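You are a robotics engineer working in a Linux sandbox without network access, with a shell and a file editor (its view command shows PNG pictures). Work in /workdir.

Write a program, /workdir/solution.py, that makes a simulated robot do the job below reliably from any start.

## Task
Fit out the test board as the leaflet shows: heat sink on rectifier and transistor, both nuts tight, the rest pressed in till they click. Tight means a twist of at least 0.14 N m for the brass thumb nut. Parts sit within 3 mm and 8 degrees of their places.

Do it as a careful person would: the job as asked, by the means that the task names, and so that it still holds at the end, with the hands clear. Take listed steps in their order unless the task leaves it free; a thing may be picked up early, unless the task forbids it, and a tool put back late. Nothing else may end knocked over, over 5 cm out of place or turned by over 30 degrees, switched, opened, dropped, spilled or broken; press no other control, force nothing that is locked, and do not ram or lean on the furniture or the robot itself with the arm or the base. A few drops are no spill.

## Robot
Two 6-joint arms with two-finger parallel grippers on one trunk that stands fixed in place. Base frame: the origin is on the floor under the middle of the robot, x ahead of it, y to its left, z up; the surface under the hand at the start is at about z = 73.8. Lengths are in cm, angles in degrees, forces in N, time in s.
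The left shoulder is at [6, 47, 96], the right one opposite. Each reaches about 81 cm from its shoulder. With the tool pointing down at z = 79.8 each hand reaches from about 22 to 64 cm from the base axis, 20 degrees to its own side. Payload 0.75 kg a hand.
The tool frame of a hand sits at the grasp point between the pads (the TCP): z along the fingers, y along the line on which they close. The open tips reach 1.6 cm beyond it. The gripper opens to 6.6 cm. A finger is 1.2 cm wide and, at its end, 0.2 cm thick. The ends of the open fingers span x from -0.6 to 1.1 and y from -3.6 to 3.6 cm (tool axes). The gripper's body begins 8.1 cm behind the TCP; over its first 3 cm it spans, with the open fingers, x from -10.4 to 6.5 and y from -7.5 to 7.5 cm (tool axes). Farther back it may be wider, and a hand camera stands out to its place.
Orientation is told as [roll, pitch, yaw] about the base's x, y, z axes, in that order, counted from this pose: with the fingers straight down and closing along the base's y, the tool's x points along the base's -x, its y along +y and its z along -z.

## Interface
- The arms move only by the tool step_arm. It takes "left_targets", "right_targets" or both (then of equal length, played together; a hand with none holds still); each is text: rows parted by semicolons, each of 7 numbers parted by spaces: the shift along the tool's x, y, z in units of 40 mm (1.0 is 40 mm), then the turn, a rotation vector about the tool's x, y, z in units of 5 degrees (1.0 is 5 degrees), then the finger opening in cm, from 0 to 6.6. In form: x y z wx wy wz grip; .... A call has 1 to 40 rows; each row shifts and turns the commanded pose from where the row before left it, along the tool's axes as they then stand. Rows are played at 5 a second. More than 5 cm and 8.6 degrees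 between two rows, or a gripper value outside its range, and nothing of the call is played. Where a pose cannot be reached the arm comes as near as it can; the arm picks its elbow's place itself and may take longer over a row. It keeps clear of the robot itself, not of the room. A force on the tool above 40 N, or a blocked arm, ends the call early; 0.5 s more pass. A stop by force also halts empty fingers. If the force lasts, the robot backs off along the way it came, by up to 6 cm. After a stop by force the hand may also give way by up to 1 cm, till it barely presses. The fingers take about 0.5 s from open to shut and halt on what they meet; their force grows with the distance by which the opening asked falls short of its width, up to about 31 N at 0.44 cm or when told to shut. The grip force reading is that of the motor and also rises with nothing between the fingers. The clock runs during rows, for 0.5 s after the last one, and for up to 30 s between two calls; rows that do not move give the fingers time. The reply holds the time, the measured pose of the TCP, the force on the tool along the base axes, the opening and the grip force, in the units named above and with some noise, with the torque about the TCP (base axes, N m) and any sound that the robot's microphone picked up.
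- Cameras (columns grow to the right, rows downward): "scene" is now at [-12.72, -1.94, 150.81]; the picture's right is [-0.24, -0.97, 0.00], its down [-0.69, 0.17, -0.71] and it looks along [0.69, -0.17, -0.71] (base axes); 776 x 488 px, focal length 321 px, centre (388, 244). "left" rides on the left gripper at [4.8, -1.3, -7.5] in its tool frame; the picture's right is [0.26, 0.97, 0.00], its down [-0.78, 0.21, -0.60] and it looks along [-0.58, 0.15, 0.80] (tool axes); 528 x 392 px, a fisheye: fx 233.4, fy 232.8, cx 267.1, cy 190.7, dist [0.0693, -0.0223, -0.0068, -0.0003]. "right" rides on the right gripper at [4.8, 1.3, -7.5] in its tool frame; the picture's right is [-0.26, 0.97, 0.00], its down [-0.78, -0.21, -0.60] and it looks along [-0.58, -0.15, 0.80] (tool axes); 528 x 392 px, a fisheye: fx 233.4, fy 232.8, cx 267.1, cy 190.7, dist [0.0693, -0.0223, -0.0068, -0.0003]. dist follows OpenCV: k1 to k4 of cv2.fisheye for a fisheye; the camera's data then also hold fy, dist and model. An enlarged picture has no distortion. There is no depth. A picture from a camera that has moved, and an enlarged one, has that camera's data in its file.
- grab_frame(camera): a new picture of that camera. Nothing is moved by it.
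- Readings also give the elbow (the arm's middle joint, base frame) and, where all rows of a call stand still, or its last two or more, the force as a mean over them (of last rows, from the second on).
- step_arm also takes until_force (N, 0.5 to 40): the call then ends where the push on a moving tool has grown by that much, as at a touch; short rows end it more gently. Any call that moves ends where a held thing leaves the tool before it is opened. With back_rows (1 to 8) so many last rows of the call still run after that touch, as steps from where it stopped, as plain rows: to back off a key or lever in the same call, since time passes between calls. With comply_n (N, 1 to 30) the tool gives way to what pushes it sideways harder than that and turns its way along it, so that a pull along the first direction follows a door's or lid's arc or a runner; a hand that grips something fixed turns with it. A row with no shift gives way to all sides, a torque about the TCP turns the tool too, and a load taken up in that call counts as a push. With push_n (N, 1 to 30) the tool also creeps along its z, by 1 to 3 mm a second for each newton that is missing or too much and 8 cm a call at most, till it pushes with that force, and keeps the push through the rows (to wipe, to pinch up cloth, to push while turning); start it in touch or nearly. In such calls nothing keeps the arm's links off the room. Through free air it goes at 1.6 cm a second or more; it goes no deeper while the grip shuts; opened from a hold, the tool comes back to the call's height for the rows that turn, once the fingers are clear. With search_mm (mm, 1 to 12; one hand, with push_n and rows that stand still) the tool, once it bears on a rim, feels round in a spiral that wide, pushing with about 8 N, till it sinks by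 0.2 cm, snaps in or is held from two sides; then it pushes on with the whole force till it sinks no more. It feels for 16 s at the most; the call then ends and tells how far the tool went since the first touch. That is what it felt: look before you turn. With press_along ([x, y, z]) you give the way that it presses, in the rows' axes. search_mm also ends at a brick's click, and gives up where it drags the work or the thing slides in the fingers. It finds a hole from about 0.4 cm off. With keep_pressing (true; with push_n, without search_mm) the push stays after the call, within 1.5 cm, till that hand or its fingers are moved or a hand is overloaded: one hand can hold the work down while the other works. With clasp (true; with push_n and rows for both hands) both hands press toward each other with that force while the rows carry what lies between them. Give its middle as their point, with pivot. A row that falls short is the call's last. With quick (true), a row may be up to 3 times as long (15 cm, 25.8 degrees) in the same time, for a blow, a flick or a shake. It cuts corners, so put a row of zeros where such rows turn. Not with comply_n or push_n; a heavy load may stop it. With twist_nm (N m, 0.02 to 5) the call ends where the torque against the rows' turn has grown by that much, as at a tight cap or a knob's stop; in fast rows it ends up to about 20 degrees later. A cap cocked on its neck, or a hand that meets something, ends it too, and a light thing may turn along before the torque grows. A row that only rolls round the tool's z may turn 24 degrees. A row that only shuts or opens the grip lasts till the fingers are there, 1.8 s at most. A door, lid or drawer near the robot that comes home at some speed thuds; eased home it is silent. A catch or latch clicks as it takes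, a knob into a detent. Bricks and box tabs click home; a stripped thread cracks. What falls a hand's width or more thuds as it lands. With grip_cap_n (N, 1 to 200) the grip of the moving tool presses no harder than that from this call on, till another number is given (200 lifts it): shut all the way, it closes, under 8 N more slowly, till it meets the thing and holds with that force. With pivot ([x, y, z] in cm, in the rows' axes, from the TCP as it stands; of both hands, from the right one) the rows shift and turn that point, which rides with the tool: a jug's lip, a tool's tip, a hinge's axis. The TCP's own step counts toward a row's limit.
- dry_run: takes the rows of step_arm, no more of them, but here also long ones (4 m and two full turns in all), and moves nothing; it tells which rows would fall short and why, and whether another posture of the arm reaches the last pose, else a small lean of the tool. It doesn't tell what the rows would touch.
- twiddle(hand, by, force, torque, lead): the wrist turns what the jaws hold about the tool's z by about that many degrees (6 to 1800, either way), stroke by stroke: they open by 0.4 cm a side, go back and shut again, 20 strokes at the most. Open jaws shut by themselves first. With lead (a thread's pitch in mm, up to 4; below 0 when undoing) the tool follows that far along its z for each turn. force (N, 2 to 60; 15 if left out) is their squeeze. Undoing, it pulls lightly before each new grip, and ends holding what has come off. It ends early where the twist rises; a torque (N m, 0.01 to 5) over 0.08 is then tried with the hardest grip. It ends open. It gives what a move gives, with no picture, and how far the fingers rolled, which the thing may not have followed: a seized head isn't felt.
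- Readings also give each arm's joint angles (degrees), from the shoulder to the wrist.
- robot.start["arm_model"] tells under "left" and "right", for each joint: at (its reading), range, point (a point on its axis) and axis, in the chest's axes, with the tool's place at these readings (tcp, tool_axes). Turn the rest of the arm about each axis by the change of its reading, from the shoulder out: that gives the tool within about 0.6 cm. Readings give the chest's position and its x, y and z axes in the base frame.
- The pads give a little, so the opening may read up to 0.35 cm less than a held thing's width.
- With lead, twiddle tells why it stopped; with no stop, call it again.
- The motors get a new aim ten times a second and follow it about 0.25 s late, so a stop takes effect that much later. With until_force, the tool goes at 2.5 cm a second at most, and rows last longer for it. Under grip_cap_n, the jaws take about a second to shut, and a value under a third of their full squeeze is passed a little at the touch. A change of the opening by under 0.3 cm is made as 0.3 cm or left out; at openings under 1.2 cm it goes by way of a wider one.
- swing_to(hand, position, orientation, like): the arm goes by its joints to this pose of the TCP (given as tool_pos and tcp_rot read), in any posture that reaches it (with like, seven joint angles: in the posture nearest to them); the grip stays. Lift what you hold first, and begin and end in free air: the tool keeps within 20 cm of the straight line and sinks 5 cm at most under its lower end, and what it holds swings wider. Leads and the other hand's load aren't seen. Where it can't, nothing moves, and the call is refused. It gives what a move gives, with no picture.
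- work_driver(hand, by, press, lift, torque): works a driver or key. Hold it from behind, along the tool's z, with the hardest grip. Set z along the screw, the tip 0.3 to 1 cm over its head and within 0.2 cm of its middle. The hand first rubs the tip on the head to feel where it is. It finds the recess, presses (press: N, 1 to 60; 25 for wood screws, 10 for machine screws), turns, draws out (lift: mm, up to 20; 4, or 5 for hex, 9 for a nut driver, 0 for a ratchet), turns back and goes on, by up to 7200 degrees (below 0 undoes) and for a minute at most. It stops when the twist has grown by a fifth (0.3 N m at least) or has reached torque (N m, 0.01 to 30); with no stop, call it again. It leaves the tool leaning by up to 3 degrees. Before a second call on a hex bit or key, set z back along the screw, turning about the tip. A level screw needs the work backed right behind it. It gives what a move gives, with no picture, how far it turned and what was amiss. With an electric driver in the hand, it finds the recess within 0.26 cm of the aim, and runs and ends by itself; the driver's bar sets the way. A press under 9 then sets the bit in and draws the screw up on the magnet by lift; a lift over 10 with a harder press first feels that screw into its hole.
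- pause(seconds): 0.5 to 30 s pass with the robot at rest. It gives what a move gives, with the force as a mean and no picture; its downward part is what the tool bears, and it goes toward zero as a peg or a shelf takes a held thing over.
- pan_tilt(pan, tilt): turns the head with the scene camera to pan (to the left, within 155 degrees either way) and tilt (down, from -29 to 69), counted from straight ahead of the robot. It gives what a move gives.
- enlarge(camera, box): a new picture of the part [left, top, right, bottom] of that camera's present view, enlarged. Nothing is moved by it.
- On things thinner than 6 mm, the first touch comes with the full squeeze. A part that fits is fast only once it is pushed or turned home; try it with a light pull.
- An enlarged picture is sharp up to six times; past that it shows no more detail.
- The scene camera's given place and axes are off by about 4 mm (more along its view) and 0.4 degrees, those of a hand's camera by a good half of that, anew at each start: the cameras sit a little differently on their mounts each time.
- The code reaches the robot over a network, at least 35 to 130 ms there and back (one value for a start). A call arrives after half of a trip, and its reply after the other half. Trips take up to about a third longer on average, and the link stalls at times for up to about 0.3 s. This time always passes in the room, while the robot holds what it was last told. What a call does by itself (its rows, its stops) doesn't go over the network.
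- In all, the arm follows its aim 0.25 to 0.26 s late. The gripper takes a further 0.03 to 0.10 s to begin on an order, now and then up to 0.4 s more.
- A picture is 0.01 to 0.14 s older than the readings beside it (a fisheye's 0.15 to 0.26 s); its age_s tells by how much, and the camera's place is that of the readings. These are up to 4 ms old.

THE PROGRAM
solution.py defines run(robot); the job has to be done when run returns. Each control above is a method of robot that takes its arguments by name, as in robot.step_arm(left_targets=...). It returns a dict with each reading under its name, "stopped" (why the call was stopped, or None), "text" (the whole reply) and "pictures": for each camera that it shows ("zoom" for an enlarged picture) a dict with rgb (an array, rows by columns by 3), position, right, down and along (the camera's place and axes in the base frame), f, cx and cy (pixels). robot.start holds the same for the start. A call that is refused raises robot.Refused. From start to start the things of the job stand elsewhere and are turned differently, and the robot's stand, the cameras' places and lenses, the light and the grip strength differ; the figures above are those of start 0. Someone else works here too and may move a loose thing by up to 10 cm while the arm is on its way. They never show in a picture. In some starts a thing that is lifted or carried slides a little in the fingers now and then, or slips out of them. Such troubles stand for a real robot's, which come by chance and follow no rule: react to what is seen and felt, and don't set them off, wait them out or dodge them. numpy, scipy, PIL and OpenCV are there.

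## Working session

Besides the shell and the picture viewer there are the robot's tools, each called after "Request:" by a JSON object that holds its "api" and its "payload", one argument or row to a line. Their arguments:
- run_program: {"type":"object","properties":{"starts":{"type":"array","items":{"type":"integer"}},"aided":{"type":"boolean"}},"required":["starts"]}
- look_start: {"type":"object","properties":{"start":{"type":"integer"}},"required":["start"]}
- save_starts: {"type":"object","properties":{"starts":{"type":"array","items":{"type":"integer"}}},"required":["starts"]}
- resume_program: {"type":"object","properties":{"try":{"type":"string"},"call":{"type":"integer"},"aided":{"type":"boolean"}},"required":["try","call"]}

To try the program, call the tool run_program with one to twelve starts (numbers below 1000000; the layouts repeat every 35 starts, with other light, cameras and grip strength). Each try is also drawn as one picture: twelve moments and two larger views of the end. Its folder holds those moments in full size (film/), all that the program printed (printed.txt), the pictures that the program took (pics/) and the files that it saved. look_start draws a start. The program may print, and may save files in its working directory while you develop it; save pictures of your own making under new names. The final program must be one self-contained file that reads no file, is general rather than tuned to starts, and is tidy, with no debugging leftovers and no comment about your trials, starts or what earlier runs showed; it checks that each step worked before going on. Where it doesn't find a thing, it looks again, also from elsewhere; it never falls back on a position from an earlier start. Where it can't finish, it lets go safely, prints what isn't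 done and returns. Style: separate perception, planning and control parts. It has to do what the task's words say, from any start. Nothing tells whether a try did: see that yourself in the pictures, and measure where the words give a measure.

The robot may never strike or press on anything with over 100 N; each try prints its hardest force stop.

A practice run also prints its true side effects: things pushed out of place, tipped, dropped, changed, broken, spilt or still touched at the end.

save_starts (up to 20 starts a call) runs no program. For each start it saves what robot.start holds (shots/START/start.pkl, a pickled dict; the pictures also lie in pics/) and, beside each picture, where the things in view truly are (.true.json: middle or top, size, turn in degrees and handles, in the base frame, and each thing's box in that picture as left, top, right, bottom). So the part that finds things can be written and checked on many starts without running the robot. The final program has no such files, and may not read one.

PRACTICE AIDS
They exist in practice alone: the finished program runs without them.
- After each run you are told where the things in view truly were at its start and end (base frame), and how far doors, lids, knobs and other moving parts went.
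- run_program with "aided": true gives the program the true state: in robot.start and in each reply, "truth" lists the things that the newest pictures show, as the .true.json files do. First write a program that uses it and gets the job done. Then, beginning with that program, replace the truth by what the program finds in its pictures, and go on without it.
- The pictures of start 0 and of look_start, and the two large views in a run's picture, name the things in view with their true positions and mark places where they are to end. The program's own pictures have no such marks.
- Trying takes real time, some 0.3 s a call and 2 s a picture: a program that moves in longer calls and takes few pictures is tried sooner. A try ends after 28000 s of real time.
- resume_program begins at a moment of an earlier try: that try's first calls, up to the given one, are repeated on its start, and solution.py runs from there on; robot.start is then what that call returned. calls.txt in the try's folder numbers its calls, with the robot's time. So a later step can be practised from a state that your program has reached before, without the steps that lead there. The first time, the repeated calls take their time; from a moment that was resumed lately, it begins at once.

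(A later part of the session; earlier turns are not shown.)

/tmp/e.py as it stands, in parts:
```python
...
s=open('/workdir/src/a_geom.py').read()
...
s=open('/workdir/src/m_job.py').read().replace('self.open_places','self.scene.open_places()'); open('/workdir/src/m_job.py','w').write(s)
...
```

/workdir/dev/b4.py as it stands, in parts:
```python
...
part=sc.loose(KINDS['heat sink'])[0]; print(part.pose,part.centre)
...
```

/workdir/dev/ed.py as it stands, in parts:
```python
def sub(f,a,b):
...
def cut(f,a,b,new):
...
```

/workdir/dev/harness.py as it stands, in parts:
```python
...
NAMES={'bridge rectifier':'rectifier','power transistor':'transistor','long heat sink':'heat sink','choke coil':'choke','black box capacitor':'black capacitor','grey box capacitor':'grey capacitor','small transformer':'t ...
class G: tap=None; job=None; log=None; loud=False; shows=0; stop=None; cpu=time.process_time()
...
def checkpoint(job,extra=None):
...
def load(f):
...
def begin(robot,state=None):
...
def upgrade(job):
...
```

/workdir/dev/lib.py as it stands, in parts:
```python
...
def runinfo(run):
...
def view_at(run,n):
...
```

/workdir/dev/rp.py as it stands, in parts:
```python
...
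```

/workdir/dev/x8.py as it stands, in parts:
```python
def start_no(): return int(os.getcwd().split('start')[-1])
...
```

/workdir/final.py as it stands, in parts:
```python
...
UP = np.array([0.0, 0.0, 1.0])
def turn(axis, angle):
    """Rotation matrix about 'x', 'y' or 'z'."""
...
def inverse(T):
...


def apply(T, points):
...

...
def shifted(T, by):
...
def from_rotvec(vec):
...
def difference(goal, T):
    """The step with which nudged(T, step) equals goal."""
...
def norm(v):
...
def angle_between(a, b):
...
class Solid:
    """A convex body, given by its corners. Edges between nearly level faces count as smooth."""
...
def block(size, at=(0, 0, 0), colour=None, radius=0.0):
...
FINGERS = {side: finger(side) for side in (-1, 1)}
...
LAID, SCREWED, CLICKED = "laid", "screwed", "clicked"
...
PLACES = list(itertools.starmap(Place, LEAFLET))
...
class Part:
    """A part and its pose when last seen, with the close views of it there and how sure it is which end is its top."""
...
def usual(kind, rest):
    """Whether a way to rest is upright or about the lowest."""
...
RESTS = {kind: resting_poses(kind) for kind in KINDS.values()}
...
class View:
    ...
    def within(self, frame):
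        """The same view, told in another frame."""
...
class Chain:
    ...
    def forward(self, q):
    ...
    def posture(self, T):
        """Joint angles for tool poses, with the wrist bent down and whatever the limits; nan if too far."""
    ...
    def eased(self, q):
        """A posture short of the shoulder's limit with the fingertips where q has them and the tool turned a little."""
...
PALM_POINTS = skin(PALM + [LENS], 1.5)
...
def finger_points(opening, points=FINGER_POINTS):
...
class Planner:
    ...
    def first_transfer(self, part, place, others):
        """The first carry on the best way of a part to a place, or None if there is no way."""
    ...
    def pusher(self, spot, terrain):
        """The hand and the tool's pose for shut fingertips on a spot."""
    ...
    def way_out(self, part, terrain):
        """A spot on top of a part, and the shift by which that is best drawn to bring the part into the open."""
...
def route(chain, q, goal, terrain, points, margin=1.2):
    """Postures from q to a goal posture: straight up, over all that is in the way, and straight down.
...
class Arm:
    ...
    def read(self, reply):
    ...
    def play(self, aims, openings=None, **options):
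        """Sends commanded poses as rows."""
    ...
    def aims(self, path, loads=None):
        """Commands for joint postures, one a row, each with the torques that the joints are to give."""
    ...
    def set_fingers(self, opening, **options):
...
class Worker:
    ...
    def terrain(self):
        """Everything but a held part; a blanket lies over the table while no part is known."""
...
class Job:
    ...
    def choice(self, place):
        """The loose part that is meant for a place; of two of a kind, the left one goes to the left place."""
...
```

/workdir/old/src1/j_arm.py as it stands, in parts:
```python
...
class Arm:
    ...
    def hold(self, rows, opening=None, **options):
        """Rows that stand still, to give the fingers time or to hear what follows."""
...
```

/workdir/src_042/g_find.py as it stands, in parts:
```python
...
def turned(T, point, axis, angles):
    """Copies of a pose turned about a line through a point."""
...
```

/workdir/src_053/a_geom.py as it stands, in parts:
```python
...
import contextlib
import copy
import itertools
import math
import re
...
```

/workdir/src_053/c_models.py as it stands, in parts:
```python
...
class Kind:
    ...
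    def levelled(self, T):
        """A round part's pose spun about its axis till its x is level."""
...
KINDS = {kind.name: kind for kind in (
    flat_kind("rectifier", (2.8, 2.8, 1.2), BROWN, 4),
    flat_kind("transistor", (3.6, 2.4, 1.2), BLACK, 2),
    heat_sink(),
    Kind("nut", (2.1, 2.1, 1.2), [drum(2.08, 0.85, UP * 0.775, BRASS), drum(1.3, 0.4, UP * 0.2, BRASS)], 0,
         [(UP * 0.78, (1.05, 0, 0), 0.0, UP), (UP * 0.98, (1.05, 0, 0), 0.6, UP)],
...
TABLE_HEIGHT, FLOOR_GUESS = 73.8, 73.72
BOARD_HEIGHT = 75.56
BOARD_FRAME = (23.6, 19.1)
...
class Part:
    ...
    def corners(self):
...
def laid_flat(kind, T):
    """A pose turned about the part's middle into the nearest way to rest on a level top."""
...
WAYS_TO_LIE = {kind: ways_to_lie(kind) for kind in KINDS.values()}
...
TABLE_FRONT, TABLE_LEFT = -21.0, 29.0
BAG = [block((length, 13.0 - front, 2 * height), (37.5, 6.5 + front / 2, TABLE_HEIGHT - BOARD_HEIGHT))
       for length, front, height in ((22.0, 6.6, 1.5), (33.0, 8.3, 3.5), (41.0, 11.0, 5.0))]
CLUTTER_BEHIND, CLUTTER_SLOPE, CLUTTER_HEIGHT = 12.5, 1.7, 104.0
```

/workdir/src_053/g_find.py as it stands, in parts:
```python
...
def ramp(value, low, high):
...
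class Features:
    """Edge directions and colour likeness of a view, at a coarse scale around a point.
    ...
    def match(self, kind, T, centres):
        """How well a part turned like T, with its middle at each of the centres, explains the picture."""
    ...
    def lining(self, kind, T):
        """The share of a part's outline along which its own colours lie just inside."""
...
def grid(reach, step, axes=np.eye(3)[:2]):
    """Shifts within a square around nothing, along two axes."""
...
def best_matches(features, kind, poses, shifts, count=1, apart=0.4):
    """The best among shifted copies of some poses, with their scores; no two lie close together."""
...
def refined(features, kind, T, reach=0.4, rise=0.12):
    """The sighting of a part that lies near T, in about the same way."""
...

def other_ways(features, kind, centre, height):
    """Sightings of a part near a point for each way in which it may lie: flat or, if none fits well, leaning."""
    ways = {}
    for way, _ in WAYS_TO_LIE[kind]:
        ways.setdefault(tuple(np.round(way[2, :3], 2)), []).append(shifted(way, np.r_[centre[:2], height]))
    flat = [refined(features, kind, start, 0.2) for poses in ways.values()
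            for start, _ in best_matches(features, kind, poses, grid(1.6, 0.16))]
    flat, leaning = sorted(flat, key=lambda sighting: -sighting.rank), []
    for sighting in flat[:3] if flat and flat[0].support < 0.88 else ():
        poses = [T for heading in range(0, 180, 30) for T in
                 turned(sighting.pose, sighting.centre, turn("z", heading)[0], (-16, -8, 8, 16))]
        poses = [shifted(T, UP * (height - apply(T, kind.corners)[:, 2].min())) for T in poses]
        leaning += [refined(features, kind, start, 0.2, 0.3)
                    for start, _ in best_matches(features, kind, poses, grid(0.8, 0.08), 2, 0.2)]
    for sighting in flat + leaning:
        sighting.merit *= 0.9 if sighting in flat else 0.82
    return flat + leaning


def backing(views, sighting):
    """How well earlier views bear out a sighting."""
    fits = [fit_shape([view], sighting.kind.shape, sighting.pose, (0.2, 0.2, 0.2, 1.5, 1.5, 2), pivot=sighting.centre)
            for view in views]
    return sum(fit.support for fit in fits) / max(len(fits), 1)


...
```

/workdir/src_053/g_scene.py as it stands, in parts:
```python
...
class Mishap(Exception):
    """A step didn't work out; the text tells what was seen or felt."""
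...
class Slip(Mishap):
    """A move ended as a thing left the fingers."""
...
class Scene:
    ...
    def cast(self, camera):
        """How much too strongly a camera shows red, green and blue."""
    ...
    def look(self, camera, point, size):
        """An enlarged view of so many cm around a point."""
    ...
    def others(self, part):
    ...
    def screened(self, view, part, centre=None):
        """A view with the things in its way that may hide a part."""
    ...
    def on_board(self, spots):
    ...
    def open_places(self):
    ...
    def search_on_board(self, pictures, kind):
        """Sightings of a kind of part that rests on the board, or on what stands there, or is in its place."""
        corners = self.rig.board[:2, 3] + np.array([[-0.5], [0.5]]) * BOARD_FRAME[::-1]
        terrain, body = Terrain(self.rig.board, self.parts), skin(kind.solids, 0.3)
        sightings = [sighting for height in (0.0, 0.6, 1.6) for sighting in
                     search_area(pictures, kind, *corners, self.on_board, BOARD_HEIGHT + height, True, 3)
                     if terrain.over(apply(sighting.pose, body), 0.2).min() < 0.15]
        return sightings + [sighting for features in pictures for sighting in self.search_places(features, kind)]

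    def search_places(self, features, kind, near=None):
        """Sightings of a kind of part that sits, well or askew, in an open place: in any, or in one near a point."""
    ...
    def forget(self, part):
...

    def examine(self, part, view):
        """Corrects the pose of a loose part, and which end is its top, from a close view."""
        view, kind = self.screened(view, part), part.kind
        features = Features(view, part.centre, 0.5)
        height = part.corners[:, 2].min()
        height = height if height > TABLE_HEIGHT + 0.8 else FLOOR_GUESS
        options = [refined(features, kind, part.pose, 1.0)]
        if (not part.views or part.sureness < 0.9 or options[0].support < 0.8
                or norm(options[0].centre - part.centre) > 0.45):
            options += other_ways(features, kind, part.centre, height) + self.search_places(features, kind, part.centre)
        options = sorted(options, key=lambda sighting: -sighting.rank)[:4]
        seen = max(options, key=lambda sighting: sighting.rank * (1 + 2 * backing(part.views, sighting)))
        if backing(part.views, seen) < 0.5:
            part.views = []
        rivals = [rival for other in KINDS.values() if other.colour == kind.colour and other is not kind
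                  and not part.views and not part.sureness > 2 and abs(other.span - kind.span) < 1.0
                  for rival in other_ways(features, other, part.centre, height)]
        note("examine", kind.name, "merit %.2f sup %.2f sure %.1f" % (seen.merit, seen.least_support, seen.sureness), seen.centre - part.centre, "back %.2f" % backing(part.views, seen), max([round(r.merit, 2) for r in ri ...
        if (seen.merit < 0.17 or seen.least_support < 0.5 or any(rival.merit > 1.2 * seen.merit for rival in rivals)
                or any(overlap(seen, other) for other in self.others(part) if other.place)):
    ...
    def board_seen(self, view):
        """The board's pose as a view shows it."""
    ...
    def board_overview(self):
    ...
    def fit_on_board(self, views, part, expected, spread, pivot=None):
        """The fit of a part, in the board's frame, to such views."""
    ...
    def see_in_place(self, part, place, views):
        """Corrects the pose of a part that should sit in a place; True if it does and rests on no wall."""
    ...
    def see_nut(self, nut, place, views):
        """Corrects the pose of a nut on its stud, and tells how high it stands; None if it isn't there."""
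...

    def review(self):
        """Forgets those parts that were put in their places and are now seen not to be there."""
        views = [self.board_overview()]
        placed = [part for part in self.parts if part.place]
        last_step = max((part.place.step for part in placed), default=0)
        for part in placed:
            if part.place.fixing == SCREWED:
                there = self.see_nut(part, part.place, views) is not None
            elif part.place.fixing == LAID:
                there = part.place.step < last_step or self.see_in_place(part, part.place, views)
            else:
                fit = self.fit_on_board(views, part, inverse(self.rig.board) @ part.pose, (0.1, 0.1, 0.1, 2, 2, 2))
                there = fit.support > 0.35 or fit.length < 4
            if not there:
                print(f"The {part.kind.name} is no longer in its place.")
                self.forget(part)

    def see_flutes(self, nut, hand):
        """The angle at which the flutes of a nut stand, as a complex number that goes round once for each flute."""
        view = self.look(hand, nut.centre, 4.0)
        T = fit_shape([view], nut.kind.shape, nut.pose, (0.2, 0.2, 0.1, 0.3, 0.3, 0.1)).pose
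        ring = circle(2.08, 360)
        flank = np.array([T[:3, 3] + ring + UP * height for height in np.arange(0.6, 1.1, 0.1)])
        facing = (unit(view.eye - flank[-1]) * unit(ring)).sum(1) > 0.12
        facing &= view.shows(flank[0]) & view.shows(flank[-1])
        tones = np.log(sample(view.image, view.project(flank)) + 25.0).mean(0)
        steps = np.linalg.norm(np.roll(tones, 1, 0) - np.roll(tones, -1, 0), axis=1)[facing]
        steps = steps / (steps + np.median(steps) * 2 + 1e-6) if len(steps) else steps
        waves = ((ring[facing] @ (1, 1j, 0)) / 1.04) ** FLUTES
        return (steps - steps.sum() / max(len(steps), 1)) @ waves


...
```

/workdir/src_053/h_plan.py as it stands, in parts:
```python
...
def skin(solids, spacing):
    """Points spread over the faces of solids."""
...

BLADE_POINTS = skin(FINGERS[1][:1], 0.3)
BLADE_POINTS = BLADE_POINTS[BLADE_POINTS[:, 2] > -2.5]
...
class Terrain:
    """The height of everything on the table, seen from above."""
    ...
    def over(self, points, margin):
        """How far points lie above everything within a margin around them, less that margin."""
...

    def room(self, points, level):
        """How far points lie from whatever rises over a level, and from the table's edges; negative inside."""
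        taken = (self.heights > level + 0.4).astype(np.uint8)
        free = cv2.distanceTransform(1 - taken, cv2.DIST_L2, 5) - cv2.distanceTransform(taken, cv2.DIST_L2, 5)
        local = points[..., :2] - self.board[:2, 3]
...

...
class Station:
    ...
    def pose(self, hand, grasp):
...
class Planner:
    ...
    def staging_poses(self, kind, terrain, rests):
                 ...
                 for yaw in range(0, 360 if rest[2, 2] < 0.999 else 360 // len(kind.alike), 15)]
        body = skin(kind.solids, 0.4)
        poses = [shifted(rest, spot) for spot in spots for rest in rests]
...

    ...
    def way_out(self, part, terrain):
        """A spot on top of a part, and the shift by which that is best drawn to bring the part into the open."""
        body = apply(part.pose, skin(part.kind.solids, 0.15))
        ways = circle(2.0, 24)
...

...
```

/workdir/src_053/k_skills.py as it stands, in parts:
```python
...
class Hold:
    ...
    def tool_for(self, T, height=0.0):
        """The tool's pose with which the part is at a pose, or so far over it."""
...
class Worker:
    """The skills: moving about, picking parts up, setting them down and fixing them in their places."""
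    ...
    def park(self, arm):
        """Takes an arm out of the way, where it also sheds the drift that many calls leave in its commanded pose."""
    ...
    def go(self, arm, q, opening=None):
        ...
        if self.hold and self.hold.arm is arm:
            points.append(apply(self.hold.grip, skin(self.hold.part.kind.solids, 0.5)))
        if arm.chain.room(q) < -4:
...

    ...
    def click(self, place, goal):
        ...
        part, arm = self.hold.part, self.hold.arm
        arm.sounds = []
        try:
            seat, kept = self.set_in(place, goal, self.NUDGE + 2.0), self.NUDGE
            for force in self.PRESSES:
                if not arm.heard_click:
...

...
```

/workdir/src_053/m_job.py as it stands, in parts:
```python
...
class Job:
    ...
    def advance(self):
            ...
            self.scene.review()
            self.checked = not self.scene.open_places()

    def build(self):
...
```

```bash
cd /workdir && cat > /tmp/e1.py <<'EOF'
exec(open('/workdir/dev/ed.py').read())
cut('c_models.py','BAG = [block(','CLUTTER_BEHIND','''BAG_RIM = np.array([(17.0, 13.0), (19.0, 7.1), (24.5, 5.4), (33.0, 4.6), (42.5, 4.8), (51.0, 6.6), (57.5, 13.0)])
BAG = [Solid([(x, y + back, TABLE_HEIGHT - BOARD_HEIGHT + z) for x, y in BAG_RIM for z in (0.0, height)])
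       for back, height in ((0.0, 3.0), (1.5, 4.2), (3.5, 5.5))]
''')
sub('h_plan.py','''    def room(self, points, level):''','''    def settled(self, T, body, middle):
        """The pose in which a body, tilted about its middle and lowered onto things, has that middle lowest."""
        centre, arms, tilt = apply(T, middle), (body - middle) @ T[:3, :3].T, np.zeros(3)
        for reach, step in ((32.0, 8.0), (6.0, 2.0), (1.4, 0.7)):
            tilts = tilt + grid(reach, step)
            points = centre + arms @ Rotation.from_rotvec(-tilts, degrees=True).as_matrix()
            lifts = -self.over(points, 0.0).min(1)
            tilt = tilts[lifts.argmin()]
        return pose(from_rotvec(tilt), centre + UP * lifts.min()) @ shifted(T, -centre)

    def room(self, points, level):''')
cut('g_find.py','def other_ways(','def backing(','''def level_starts(features, kind, centre, height):
    """For each way in which a part may lie, its best rough pose on a level top near a point."""
    ways = {}
    for way, _ in WAYS_TO_LIE[kind]:
        ways.setdefault(tuple(np.round(way[2, :3], 2)), []).append(shifted(way, np.r_[centre[:2], height]))
    return [start for poses in ways.values() for start, _ in best_matches(features, kind, poses, grid(1.6, 0.16))]


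def other_ways(features, kind, centre, height):
    """Sightings of a part near a point for each way in which it may lie: flat or, if none fits well, leaning."""
    flat = [refined(features, kind, start, 0.2) for start in level_starts(features, kind, centre, height)]
    flat, leaning = sorted(flat, key=lambda sighting: -sighting.rank), []
    for sighting in flat[:3] if flat and flat[0].support < 0.88 else ():
        poses = [T for heading in range(0, 180, 30) for T in
                 turned(sighting.pose, sighting.centre, turn("z", heading)[0], (-16, -8, 8, 16))]
        poses = [shifted(T, UP * (height - apply(T, kind.corners)[:, 2].min())) for T in poses]
        leaning += [refined(features, kind, start, 0.2, 0.3)
                    for start, _ in best_matches(features, kind, poses, grid(0.8, 0.08), 2, 0.2)]
    for sighting in flat + leaning:
        sighting.merit *= 0.9 if sighting in flat else 0.82
    return flat + leaning


def propped_ways(features, kind, centre, height, terrain):
    """Sightings of a part near a point as it would come to rest on, or lean against, the things that stand there."""
    body, sightings, reach = skin(kind.solids, 0.15 + kind.span / 30), [], 1.2 + kind.span / 10
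    for level in level_starts(features, kind, centre, height):
        starts = []
        for shift in grid(reach, reach / 3) + (centre - apply(level, kind.middle)) * (1, 1, 0):
            T = terrain.settled(shifted(level, shift), body, kind.middle)
            if angle_between(T[:3, :3] @ level[2, :3], UP) > 3 or apply(T, body)[:, 2].min() > terrain.floor + 0.3:
                poses = turned(T, apply(T, kind.middle), UP, (0, -5, 5, -10, 10))
                starts += best_matches(features, kind, poses, grid(reach / 5, 0.12))
        sightings += [refined(features, kind, T, 0.2, 0.3) for T, _ in sorted(starts, key=lambda start: -start[1])[:3]]
    for sighting in sightings:
        sighting.merit *= 0.87
    return sightings


''')
sub('g_scene.py','''    def examine(self, part, view):
        """Corrects the pose of a loose part, and which end is its top, from a close view."""
        view, kind = self.screened(view, part), part.kind
        features = Features(view, part.centre, 0.5)
        height = part.corners[:, 2].min()
        height = height if height > TABLE_HEIGHT + 0.8 else FLOOR_GUESS
        options = [refined(features, kind, part.pose, 1.0)]
        if (not part.views or part.sureness < 0.9 or options[0].support < 0.8
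                or norm(options[0].centre - part.centre) > 0.45):
            options += other_ways(features, kind, part.centre, height) + self.search_places(features, kind, part.centre)
        options = sorted(options, key=lambda sighting: -sighting.rank)[:4]
''','''    def sunk(self, sighting):
        """How surely a sighting is wrong for reaching into the board or the table, from 0 to 1."""
        body = apply(inverse(self.rig.board) @ sighting.pose, skin(sighting.kind.solids, 0.6))
        inside = np.c_[np.array(BOARD_FRAME) / 2 - np.abs(body[:, :2]), -body[:, 2]].min(1)
        return ramp(np.maximum(inside, TABLE_HEIGHT - 0.4 - BOARD_HEIGHT - body[:, 2]).max(), 0.5, 1.0)

    def likely_ways(self, part, features, height):
        """The best sightings of a loose part in a close view; the worse it fits, the more ways are tried."""
        kind, centre = part.kind, part.centre
        options = [refined(features, kind, part.pose, 1.0)]
        if not part.views or part.sureness < 0.9 or options[0].support < 0.8 or norm(options[0].centre - centre) > 0.45:
            options += other_ways(features, kind, centre, height) + self.search_places(features, kind, centre)
            best = max(options, key=lambda sighting: sighting.rank)
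            if best.support < 0.88 or self.sunk(best) or norm(difference(laid_flat(kind, best.pose),
                                                                         kind.levelled(best.pose))[3:]) > 10:
                options += propped_ways(features, kind, centre, height, Terrain(self.rig.board, self.others(part)))
        for sighting in options:
            sighting.merit *= 1 - 0.6 * self.sunk(sighting)
        return sorted(options, key=lambda sighting: -sighting.rank)[:4]

    def examine(self, part, view):
        """Corrects the pose of a loose part, and which end is its top, from a close view."""
        view, kind = self.screened(view, part), part.kind
        features = Features(view, part.centre, 0.5)
        height = part.corners[:, 2].min()
        height = height if height > TABLE_HEIGHT + 0.8 else FLOOR_GUESS
        options = self.likely_ways(part, features, height)
''')
EOF
python /tmp/e1.py; OMP_NUM_THREADS=1 python dev/b4.py 2>&1 | tail -12; grep -n "^def skin" -A10 src/h_plan.py | head -3; python - <<'EOF'
import time
exec(open('/workdir/dev/lib.py').read())
for n in ('heat sink','choke','nut','blue can','relay'):
    k=KINDS[n]; t=time.time(); b=skin(k.solids,0.6); t1=time.time()-t; t=time.time(); c=skin(k.solids,0.15+k.span/30); print(n,len(b),'%.3f'%t1,len(c),'%.3f'%(time.time()-t))
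EOF
```

```text
plain [<__main__.Kind object at 0x7fc0c7a3dd10>] 4.952273368835449
32.53242611885071
[[-0.93 -0.37  0.04 39.03]
 [-0.37  0.93 -0.04 19.27]
 [-0.02 -0.05 -1.00 76.16]
 [ 0.00  0.00  0.00  1.00]] [39.08 19.22 74.91]
0 examine heat sink merit 0.55 sup 0.86 sure 9.0 [0.23 0.23 2.11] back 0.00 
[39.32 19.46 77.02] 0.8571202639622325 True 16.102732885288386
0 examine heat sink merit 0.61 sup 0.79 sure 9.0 [-0.10  0.09 -0.10] back 0.63 
[39.23 19.55 76.94] 0.8531188167282401 True 16.285035626719864
0 examine heat sink merit 0.51 sup 0.85 sure 9.0 [-0.01 -0.08  0.14] back 0.85 
[39.24 19.48 77.07] 0.8497327148976974 True 15.984983441087858
7:def skin(solids, spacing):
8-    """Points spread over the faces of solids."""
9-    points = []
heat sink 403 0.074 320 0.070
choke 216 0.031 538 0.084
nut 172 0.025 388 0.082
blue can 132 0.030 401 0.121
relay 66 0.005 366 0.021
```

View /workdir/pics/m.png

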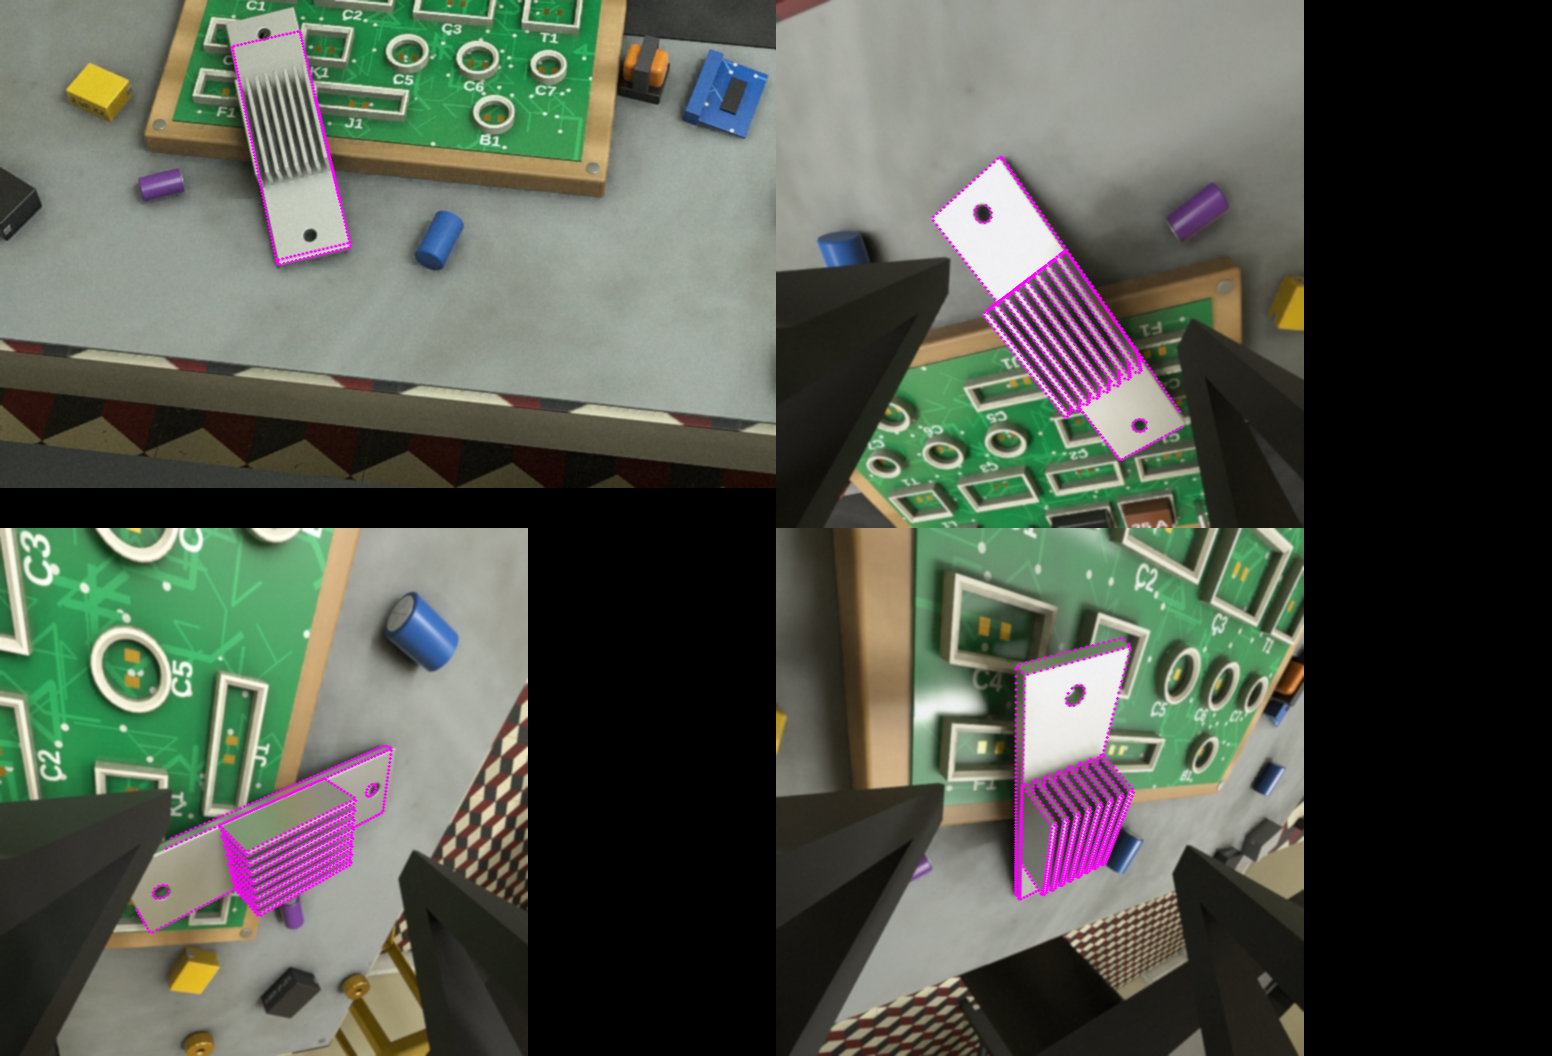

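```bash
cd /workdir && cat > /tmp/e2.py <<'EOF'
exec(open('/workdir/dev/ed.py').read())
sub('a_geom.py','import copy\n','import copy\nimport functools\n')
sub('h_plan.py','''BLADE_POINTS = skin(FINGERS[1][:1], 0.3)''','''@functools.lru_cache(maxsize=None)
def body_points(kind, spacing):
    return skin(kind.solids, spacing)


BLADE_POINTS = skin(FINGERS[1][:1], 0.3)''')
sub('g_find.py','skin(kind.solids, 0.15 + kind.span / 30)','body_points(kind, 0.15 + kind.span / 30)')
sub('g_scene.py','skin(sighting.kind.solids, 0.6)','body_points(sighting.kind, 0.6)')
sub('g_scene.py','skin(kind.solids, 0.3)','body_points(kind, 0.3)')
sub('h_plan.py','skin(kind.solids, 0.4)','body_points(kind, 0.4)')
sub('h_plan.py','skin(part.kind.solids, 0.15)','body_points(part.kind, 0.15)')
sub('k_skills.py','skin(self.hold.part.kind.solids, 0.5)','body_points(self.hold.part.kind, 0.5)')
sub('g_scene.py','''            if best.support < 0.88 or self.sunk(best) or norm(difference(laid_flat(kind, best.pose),
                                                                         kind.levelled(best.pose))[3:]) > 10:
''','''            tilt = norm(difference(laid_flat(kind, best.pose), kind.levelled(best.pose))[3:])
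            if best.support < 0.88 or tilt > 10 or self.sunk(best):
''')
EOF
python /tmp/e2.py; python -V; for d in runs/054_*; do echo $d $(stat -c %y $d/pics/000_scene.png | cut -c12-19) $(stat -c %y $d/film.png | cut -c12-19); done; grep -h CHECKPOINT runs/050_*/log.txt | awk '{print $6}' | sort -n | tail -3
cat > dev/b5.py <<'EOF'
exec(open('/workdir/dev/rp.py').read())
import collections
rows=collections.defaultdict(list)
for d in sorted(glob.glob('/workdir/runs/050_*')+glob.glob('/workdir/runs/047_*')):
    run=os.path.basename(d)
    try: pics,job,log=runinfo(run)
    except Exception as e: print(run,e); continue
    if not job.checked: continue
    sc=job.scene; upgrade(job)
    first=[n for n in sorted(pics) if json.load(open(pics[n][:-4]+'.json'))['position'][2]>140][0]
    allparts=list(sc.parts)
    for tag,n in (('in',10**6),('out',first)):
        v=view_at(run,n); v.cast=sc.cast('scene')
        sc.parts=allparts if tag=='in' else []
        views=[(v,sc.board_seen(v))]; sc.parts=allparts
        for p in allparts:
            if p.place.fixing!=CLICKED: continue
            fit=sc.fit_on_board(views,p,inverse(job.rig.board)@p.pose,(.1,.1,.1,2,2,2))
            F=Features(sc.screened(v,p).within(views[0][1]),p.place.at)
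            rows[p.kind.name,tag].append((fit.support,fit.length,F.lining(p.kind,fit.pose),F.match(p.kind,fit.pose,apply(fit.pose,p.kind.middle)[None])[0]))
for (k,tag),r in sorted(rows.items()):
    r=np.array(r); print('%-17s %-3s %2d'%(k,tag,len(r)),'min',r.min(0),'max',r.max(0))
EOF
OMP_NUM_THREADS=1 python dev/b5.py
```

```text
Python 3.13.15
runs/054_start1052 00:00:00 00:00:00
runs/054_start1089 00:00:00 00:00:00
runs/054_start1126 00:00:00 00:00:00
runs/054_start1163 00:00:00 00:00:00
runs/054_start1200 00:00:00 00:00:00
runs/054_start1237 00:00:00 00:00:00
runs/054_start1274 00:00:00 00:00:00
runs/054_start1311 00:00:00 00:00:00
runs/054_start1348 00:00:00 00:00:00
runs/054_start32 00:00:00 00:00:00
runs/054_start33 00:00:00 00:00:00
runs/054_start34 00:00:00 00:00:00
2221
2614
2614
black capacitor   in  44 min [ 0.90 10.86  0.95  0.60] max [ 0.99 13.66  1.00  0.86]
black capacitor   out 44 min [ 0.52 10.85  0.01  0.01] max [ 0.80 13.97  0.24  0.15]
blue can          in  44 min [ 0.79 10.23  0.45  0.42] max [ 0.97 10.55  0.62  0.59]
blue can          out 44 min [ 0.24 10.23  0.00  0.00] max [ 0.47 10.70  0.00  0.03]
buzzer            in  22 min [0.87 4.91 0.99 0.54] max [0.98 5.24 1.00 0.74]
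buzzer            out 22 min [0.42 4.91 0.05 0.00] max [0.59 5.24 0.11 0.08]
choke             in  22 min [ 0.92 16.48  0.67  0.53] max [ 0.98 19.79  0.77  0.65]
choke             out 22 min [ 0.56 17.30  0.29  0.00] max [ 0.65 19.80  0.50  0.02]
control card      in  22 min [ 0.54 29.56  0.74  0.40] max [ 0.97 33.05  0.96  0.49]
control card      out 22 min [ 0.37 29.36  0.04  0.03] max [ 0.58 32.82  0.35  0.05]
fuse carrier      in  22 min [0.92 8.43 0.77 0.42] max [ 0.99 10.40  0.91  0.62]
fuse carrier      out 22 min [0.51 8.39 0.00 0.03] max [ 0.78 10.57  0.00  0.04]
grey capacitor    in  22 min [ 0.90 11.88  0.91  0.85] max [ 0.99 12.30  1.00  0.93]
grey capacitor    out 22 min [ 0.54 11.96  0.14  0.08] max [ 0.75 13.88  0.34  0.20]
purple can        in  22 min [0.70 7.92 0.19 0.30] max [0.92 8.14 0.30 0.42]
purple can        out 22 min [0.29 7.90 0.00 0.00] max [0.50 8.29 0.00 0.02]
relay             in  22 min [0.93 7.30 0.88 0.61] max [0.99 9.63 0.98 0.77]
relay             out 22 min [0.54 7.30 0.01 0.01] max [0.88 9.63 0.02 0.07]
transformer       in  22 min [ 0.88 19.48  0.92  0.64] max [ 0.95 21.68  0.99  0.73]
transformer       out 22 min [ 0.52 19.65  0.06  0.01] max [ 0.71 21.66  0.11  0.09]
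yellow capacitor  in  22 min [0.94 8.13 0.85 0.71] max [ 0.99 10.48  0.99  0.84]
yellow capacitor  out 22 min [0.57 8.18 0.00 0.02] max [ 0.90 10.80  0.00  0.07]
```

```bash
cd /workdir && cat > dev/b6.py <<'EOF'
exec(open('/workdir/dev/rp.py').read())
job=load('/workdir/runs/055_start1311/cp40.pkl'); rig=job.rig; pl=job.planner; rng=np.random.default_rng(int(sys.argv[1]))
import collections; res=collections.Counter()
for i in range(40):
    B=np.array([rng.choice([43.3,48.3,53.3,58.3]),rng.choice([-4.8,.2,5.2,10.2,15.2]),75.56]); rig.first_guess=pose(turn('z',-90),B); rig.errors[:6]=0
    place=PLACES[rng.choice([j for j,p in enumerate(PLACES) if p.kind.name not in('heat sink','transistor')])]; k=place.kind
    rest=[r for r in RESTS[k] if usual(k,r)][0]
    part=Part(k,shifted(pose(turn('z',rng.uniform(0,360)))@rest,np.r_[B[:2]+(rng.uniform(2.3,3.6),rng.uniform(-44,-26)),73.5]))
    reach=part.corners[:,0].max()-B[0]; t=time.time()
    tr=pl.first_transfer(part,place,[]); r='grasp'
    if not tr:
        ter=Terrain(rig.board,[])
        try: spot,way=pl.way_out(part,ter); pl.pusher(spot,ter); r='drag %s'%way[:2]
        except Mishap as e: r='NONE'
    res[r[:4]]+=1
    if r!='grasp': print(k.name,B[:2],'x %.1f to %.1f'%(part.centre[0]-B[0],reach),r,'%.0fs'%(time.time()-t))
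print(res)
EOF
OMP_NUM_THREADS=1 timeout 500 python dev/b6.py 1
```

```text
yellow capacitor [48.30  5.20] x 3.5 to 5.2 drag [-2.48  0.33] 1s
black capacitor [48.30 -4.80] x 3.4 to 5.6 drag [-2.48  0.33] 1s
black capacitor [43.30  5.20] x 3.1 to 5.3 drag [-2.48  0.33] 0s
Counter({'gras': 37, 'drag': 3})
```

```bash
cd /workdir && grep -h "pop" runs/04[2-9]_*/log.txt runs/050_*/log.txt | grep "<" | cut -c1-170 | sed 's/^[0-9]* *//' | sort | uniq -c | sort -rn | head; grep -l "pop" runs/04[2-9]_*/log.txt runs/050_*/log.txt | head -20 | tr '\n' ' '
cat > /tmp/e3.py <<'EOF'
exec(open('/workdir/dev/ed.py').read())
cut('g_scene.py','    def review(self):','    def see_flutes','''    def still_shows(self, part, view, board):
        """Whether a view shows a part, by its edges and its colours, where it was; less will do after a close look."""
        fit = self.fit_on_board([(view, board)], part, inverse(self.rig.board) @ part.pose, (0.1, 0.1, 0.1, 2, 2, 2))
        centre = apply(fit.pose, part.kind.middle)
        score = Features(self.screened(view, part).within(board), centre).match(part.kind, fit.pose, centre[None])[0]
        note("  shows", part.kind.name, "%.2f" % score, centre - apply(part.place.pose, part.kind.middle), quiet=1)  #DEV
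        return score > (0.1 if part.views else 0.23) and norm(centre - apply(part.place.pose, part.kind.middle)) < 0.35

    def review(self):
        """Forgets those parts that were put in their places and are now seen not to be there."""
        views = [self.board_overview()]
        placed = [part for part in self.parts if part.place]
        last_step = max((part.place.step for part in placed), default=0)
        for part in placed:
            if part.place.fixing == SCREWED:
                there = self.see_nut(part, part.place, views) is not None
            elif part.place.fixing == LAID:
                there = part.place.step < last_step or self.see_in_place(part, part.place, views)
            else:
                there = self.still_shows(part, *views[0])
            if not there:
                print(f"The {part.kind.name} isn't seen in its place any more.")
                self.forget(part)

''')
sub('m_job.py','''            self.checked = not self.scene.open_places()
''','''            if self.scene.open_places():
                raise Mishap("the board doesn't pass its last check")
            self.checked = True
''')
sub('k_skills.py','''        arm.sounds = []
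        try:
''','''        arm.sounds = []
        self.clicked.discard(place)
        try:
''')
EOF
python /tmp/e3.py
cat > dev/x9.py <<'EOF'
_carry=Worker.carry
def carry(s,T,height):
    hold=s.hold; name=hold.part.kind.name; arm=hold.arm
    final=s.scene.on_board(T[None,:2,3])[0]
    if final and G.drops.get(name,0)>0:
        G.drops[name]-=1
        for o in s.arms.values():
            if o is not arm: s.park(o)
        pts=np.vstack([finger_points(arm.width),PALM_POINTS,apply(hold.grip,body_points(hold.part.kind,.5))])
        path=route(arm.chain,arm.q,arm.chain.posture(hold.tool_for(T,height)),s.terrain(),pts)
        c=np.array([apply(inverse(s.rig.board)@arm.chain.forward(q)@hold.grip,hold.part.kind.middle) for q in path])
        out=(np.abs(c[:,:2])-np.array(BOARD_FRAME)/2).max(1); w=np.r_[0,np.linalg.norm(np.diff(c[:,:2],axis=0),axis=1)]*(out<2.5)*(1+2*(out>-1.5))
        if w.sum()>0:
            i=G.rng.choice(len(path),p=w/w.sum()); path=[arm.chain.eased(q) for q in path[:i+1]]; path+=path[-1:]*2
            note('DROP',name,c[i])
            with contextlib.suppress(Slip): arm.play(arm.aims(path),[0.0]*(len(path)-4)+[min(6.6,hold.width+2)]*min(4,len(path)))
            arm.set_fingers(min(6.6,hold.width+2.5)); arm.astray=True
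            raise Slip('DROP '+name)
    return _carry(s,T,height)
Worker.carry=carry
_inspect=Worker.inspect
def inspect(s,part):
    n=G.tap.n; _inspect(s,part)
    l=[x for x in G.tap.now if NAMES.get(x['name'])==part.kind.name]
    if l and G.tap.n>n:
        x=min(l,key=lambda x:norm(np.subtract(x['centre'],part.centre))); note('INSPECTED',part.kind.name,part.centre-x['centre'],'tilt %.0f true %.0f z %.1f'%(angle_between(part.pose[:3,2],UP),x['tilt'],x['centre'][2]))
Worker.inspect=inspect
def run(robot):
    n=start_no(); G.rng=np.random.default_rng(n); G.max_mishaps=45
    Worker.tighten_nuts=lambda s:setattr(s,'nuts_tight',True)
    if n<2000:
        G.drops={'heat sink':5,'rectifier':1,'transistor':1}; G.max_mishaps=14; G.stop=lambda job:sum(bool(p.place) for p in job.scene.parts)>=3
    else:
        G.drops={k:int(G.rng.random()<.7) for k in KINDS if k not in('heat sink','rectifier','transistor')}
    _print=print; msgs=[]
    globals()['print']=lambda *a:msgs.append(' '.join(map(str,a)).replace('Trouble: ','')[:60])
    try:
        job=begin(robot); job.build(); msgs.append('checked %s'%job.checked)
    except Enough as e: msgs.append('end')
    _print(' | '.join(msgs)); checkpoint(job)
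EOF
bash dev/mk.sh dev/x9.py
cat > dev/b7.py <<'EOF'
exec(open('/workdir/dev/rp.py').read())
import collections
rows=collections.defaultdict(list)
def note(*a,**k):
    if a[0]=='  shows': rows[a[1]].append((float(a[2]),norm(a[3])))
for d in sorted(glob.glob('/workdir/runs/050_*')+glob.glob('/workdir/runs/047_*')+glob.glob('/workdir/runs/045_*')):
    run=os.path.basename(d); pics,job,log=runinfo(run)
    if not getattr(job,'checked',0): continue
    upgrade(job); sc=job.scene; v=view_at(run,10**6); v.cast=sc.cast('scene'); b=sc.board_seen(v)
    for p in sc.parts:
        if p.place.fixing==CLICKED and not sc.still_shows(p,v,b): print(run,p.kind.name,rows[p.kind.name][-1])
for k,r in rows.items(): r=np.array(r); print(k,len(r),r[:,0].min(),'%.2f'%r[:,1].max())
EOF
(OMP_NUM_THREADS=1 python dev/b7.py > /tmp/b7.txt 2>&1 &)
```

```text
     11 <step_arm>  heard: pop
runs/044_start385/log.txt runs/045_start422/log.txt runs/045_start426/log.txt runs/045_start428/log.txt runs/045_start429/log.txt runs/047_start459/log.txt runs/047_start460/log.txt runs/047_start474/log.txt runs/050_start490/log.txt runs/050_start499/log.txt 
```

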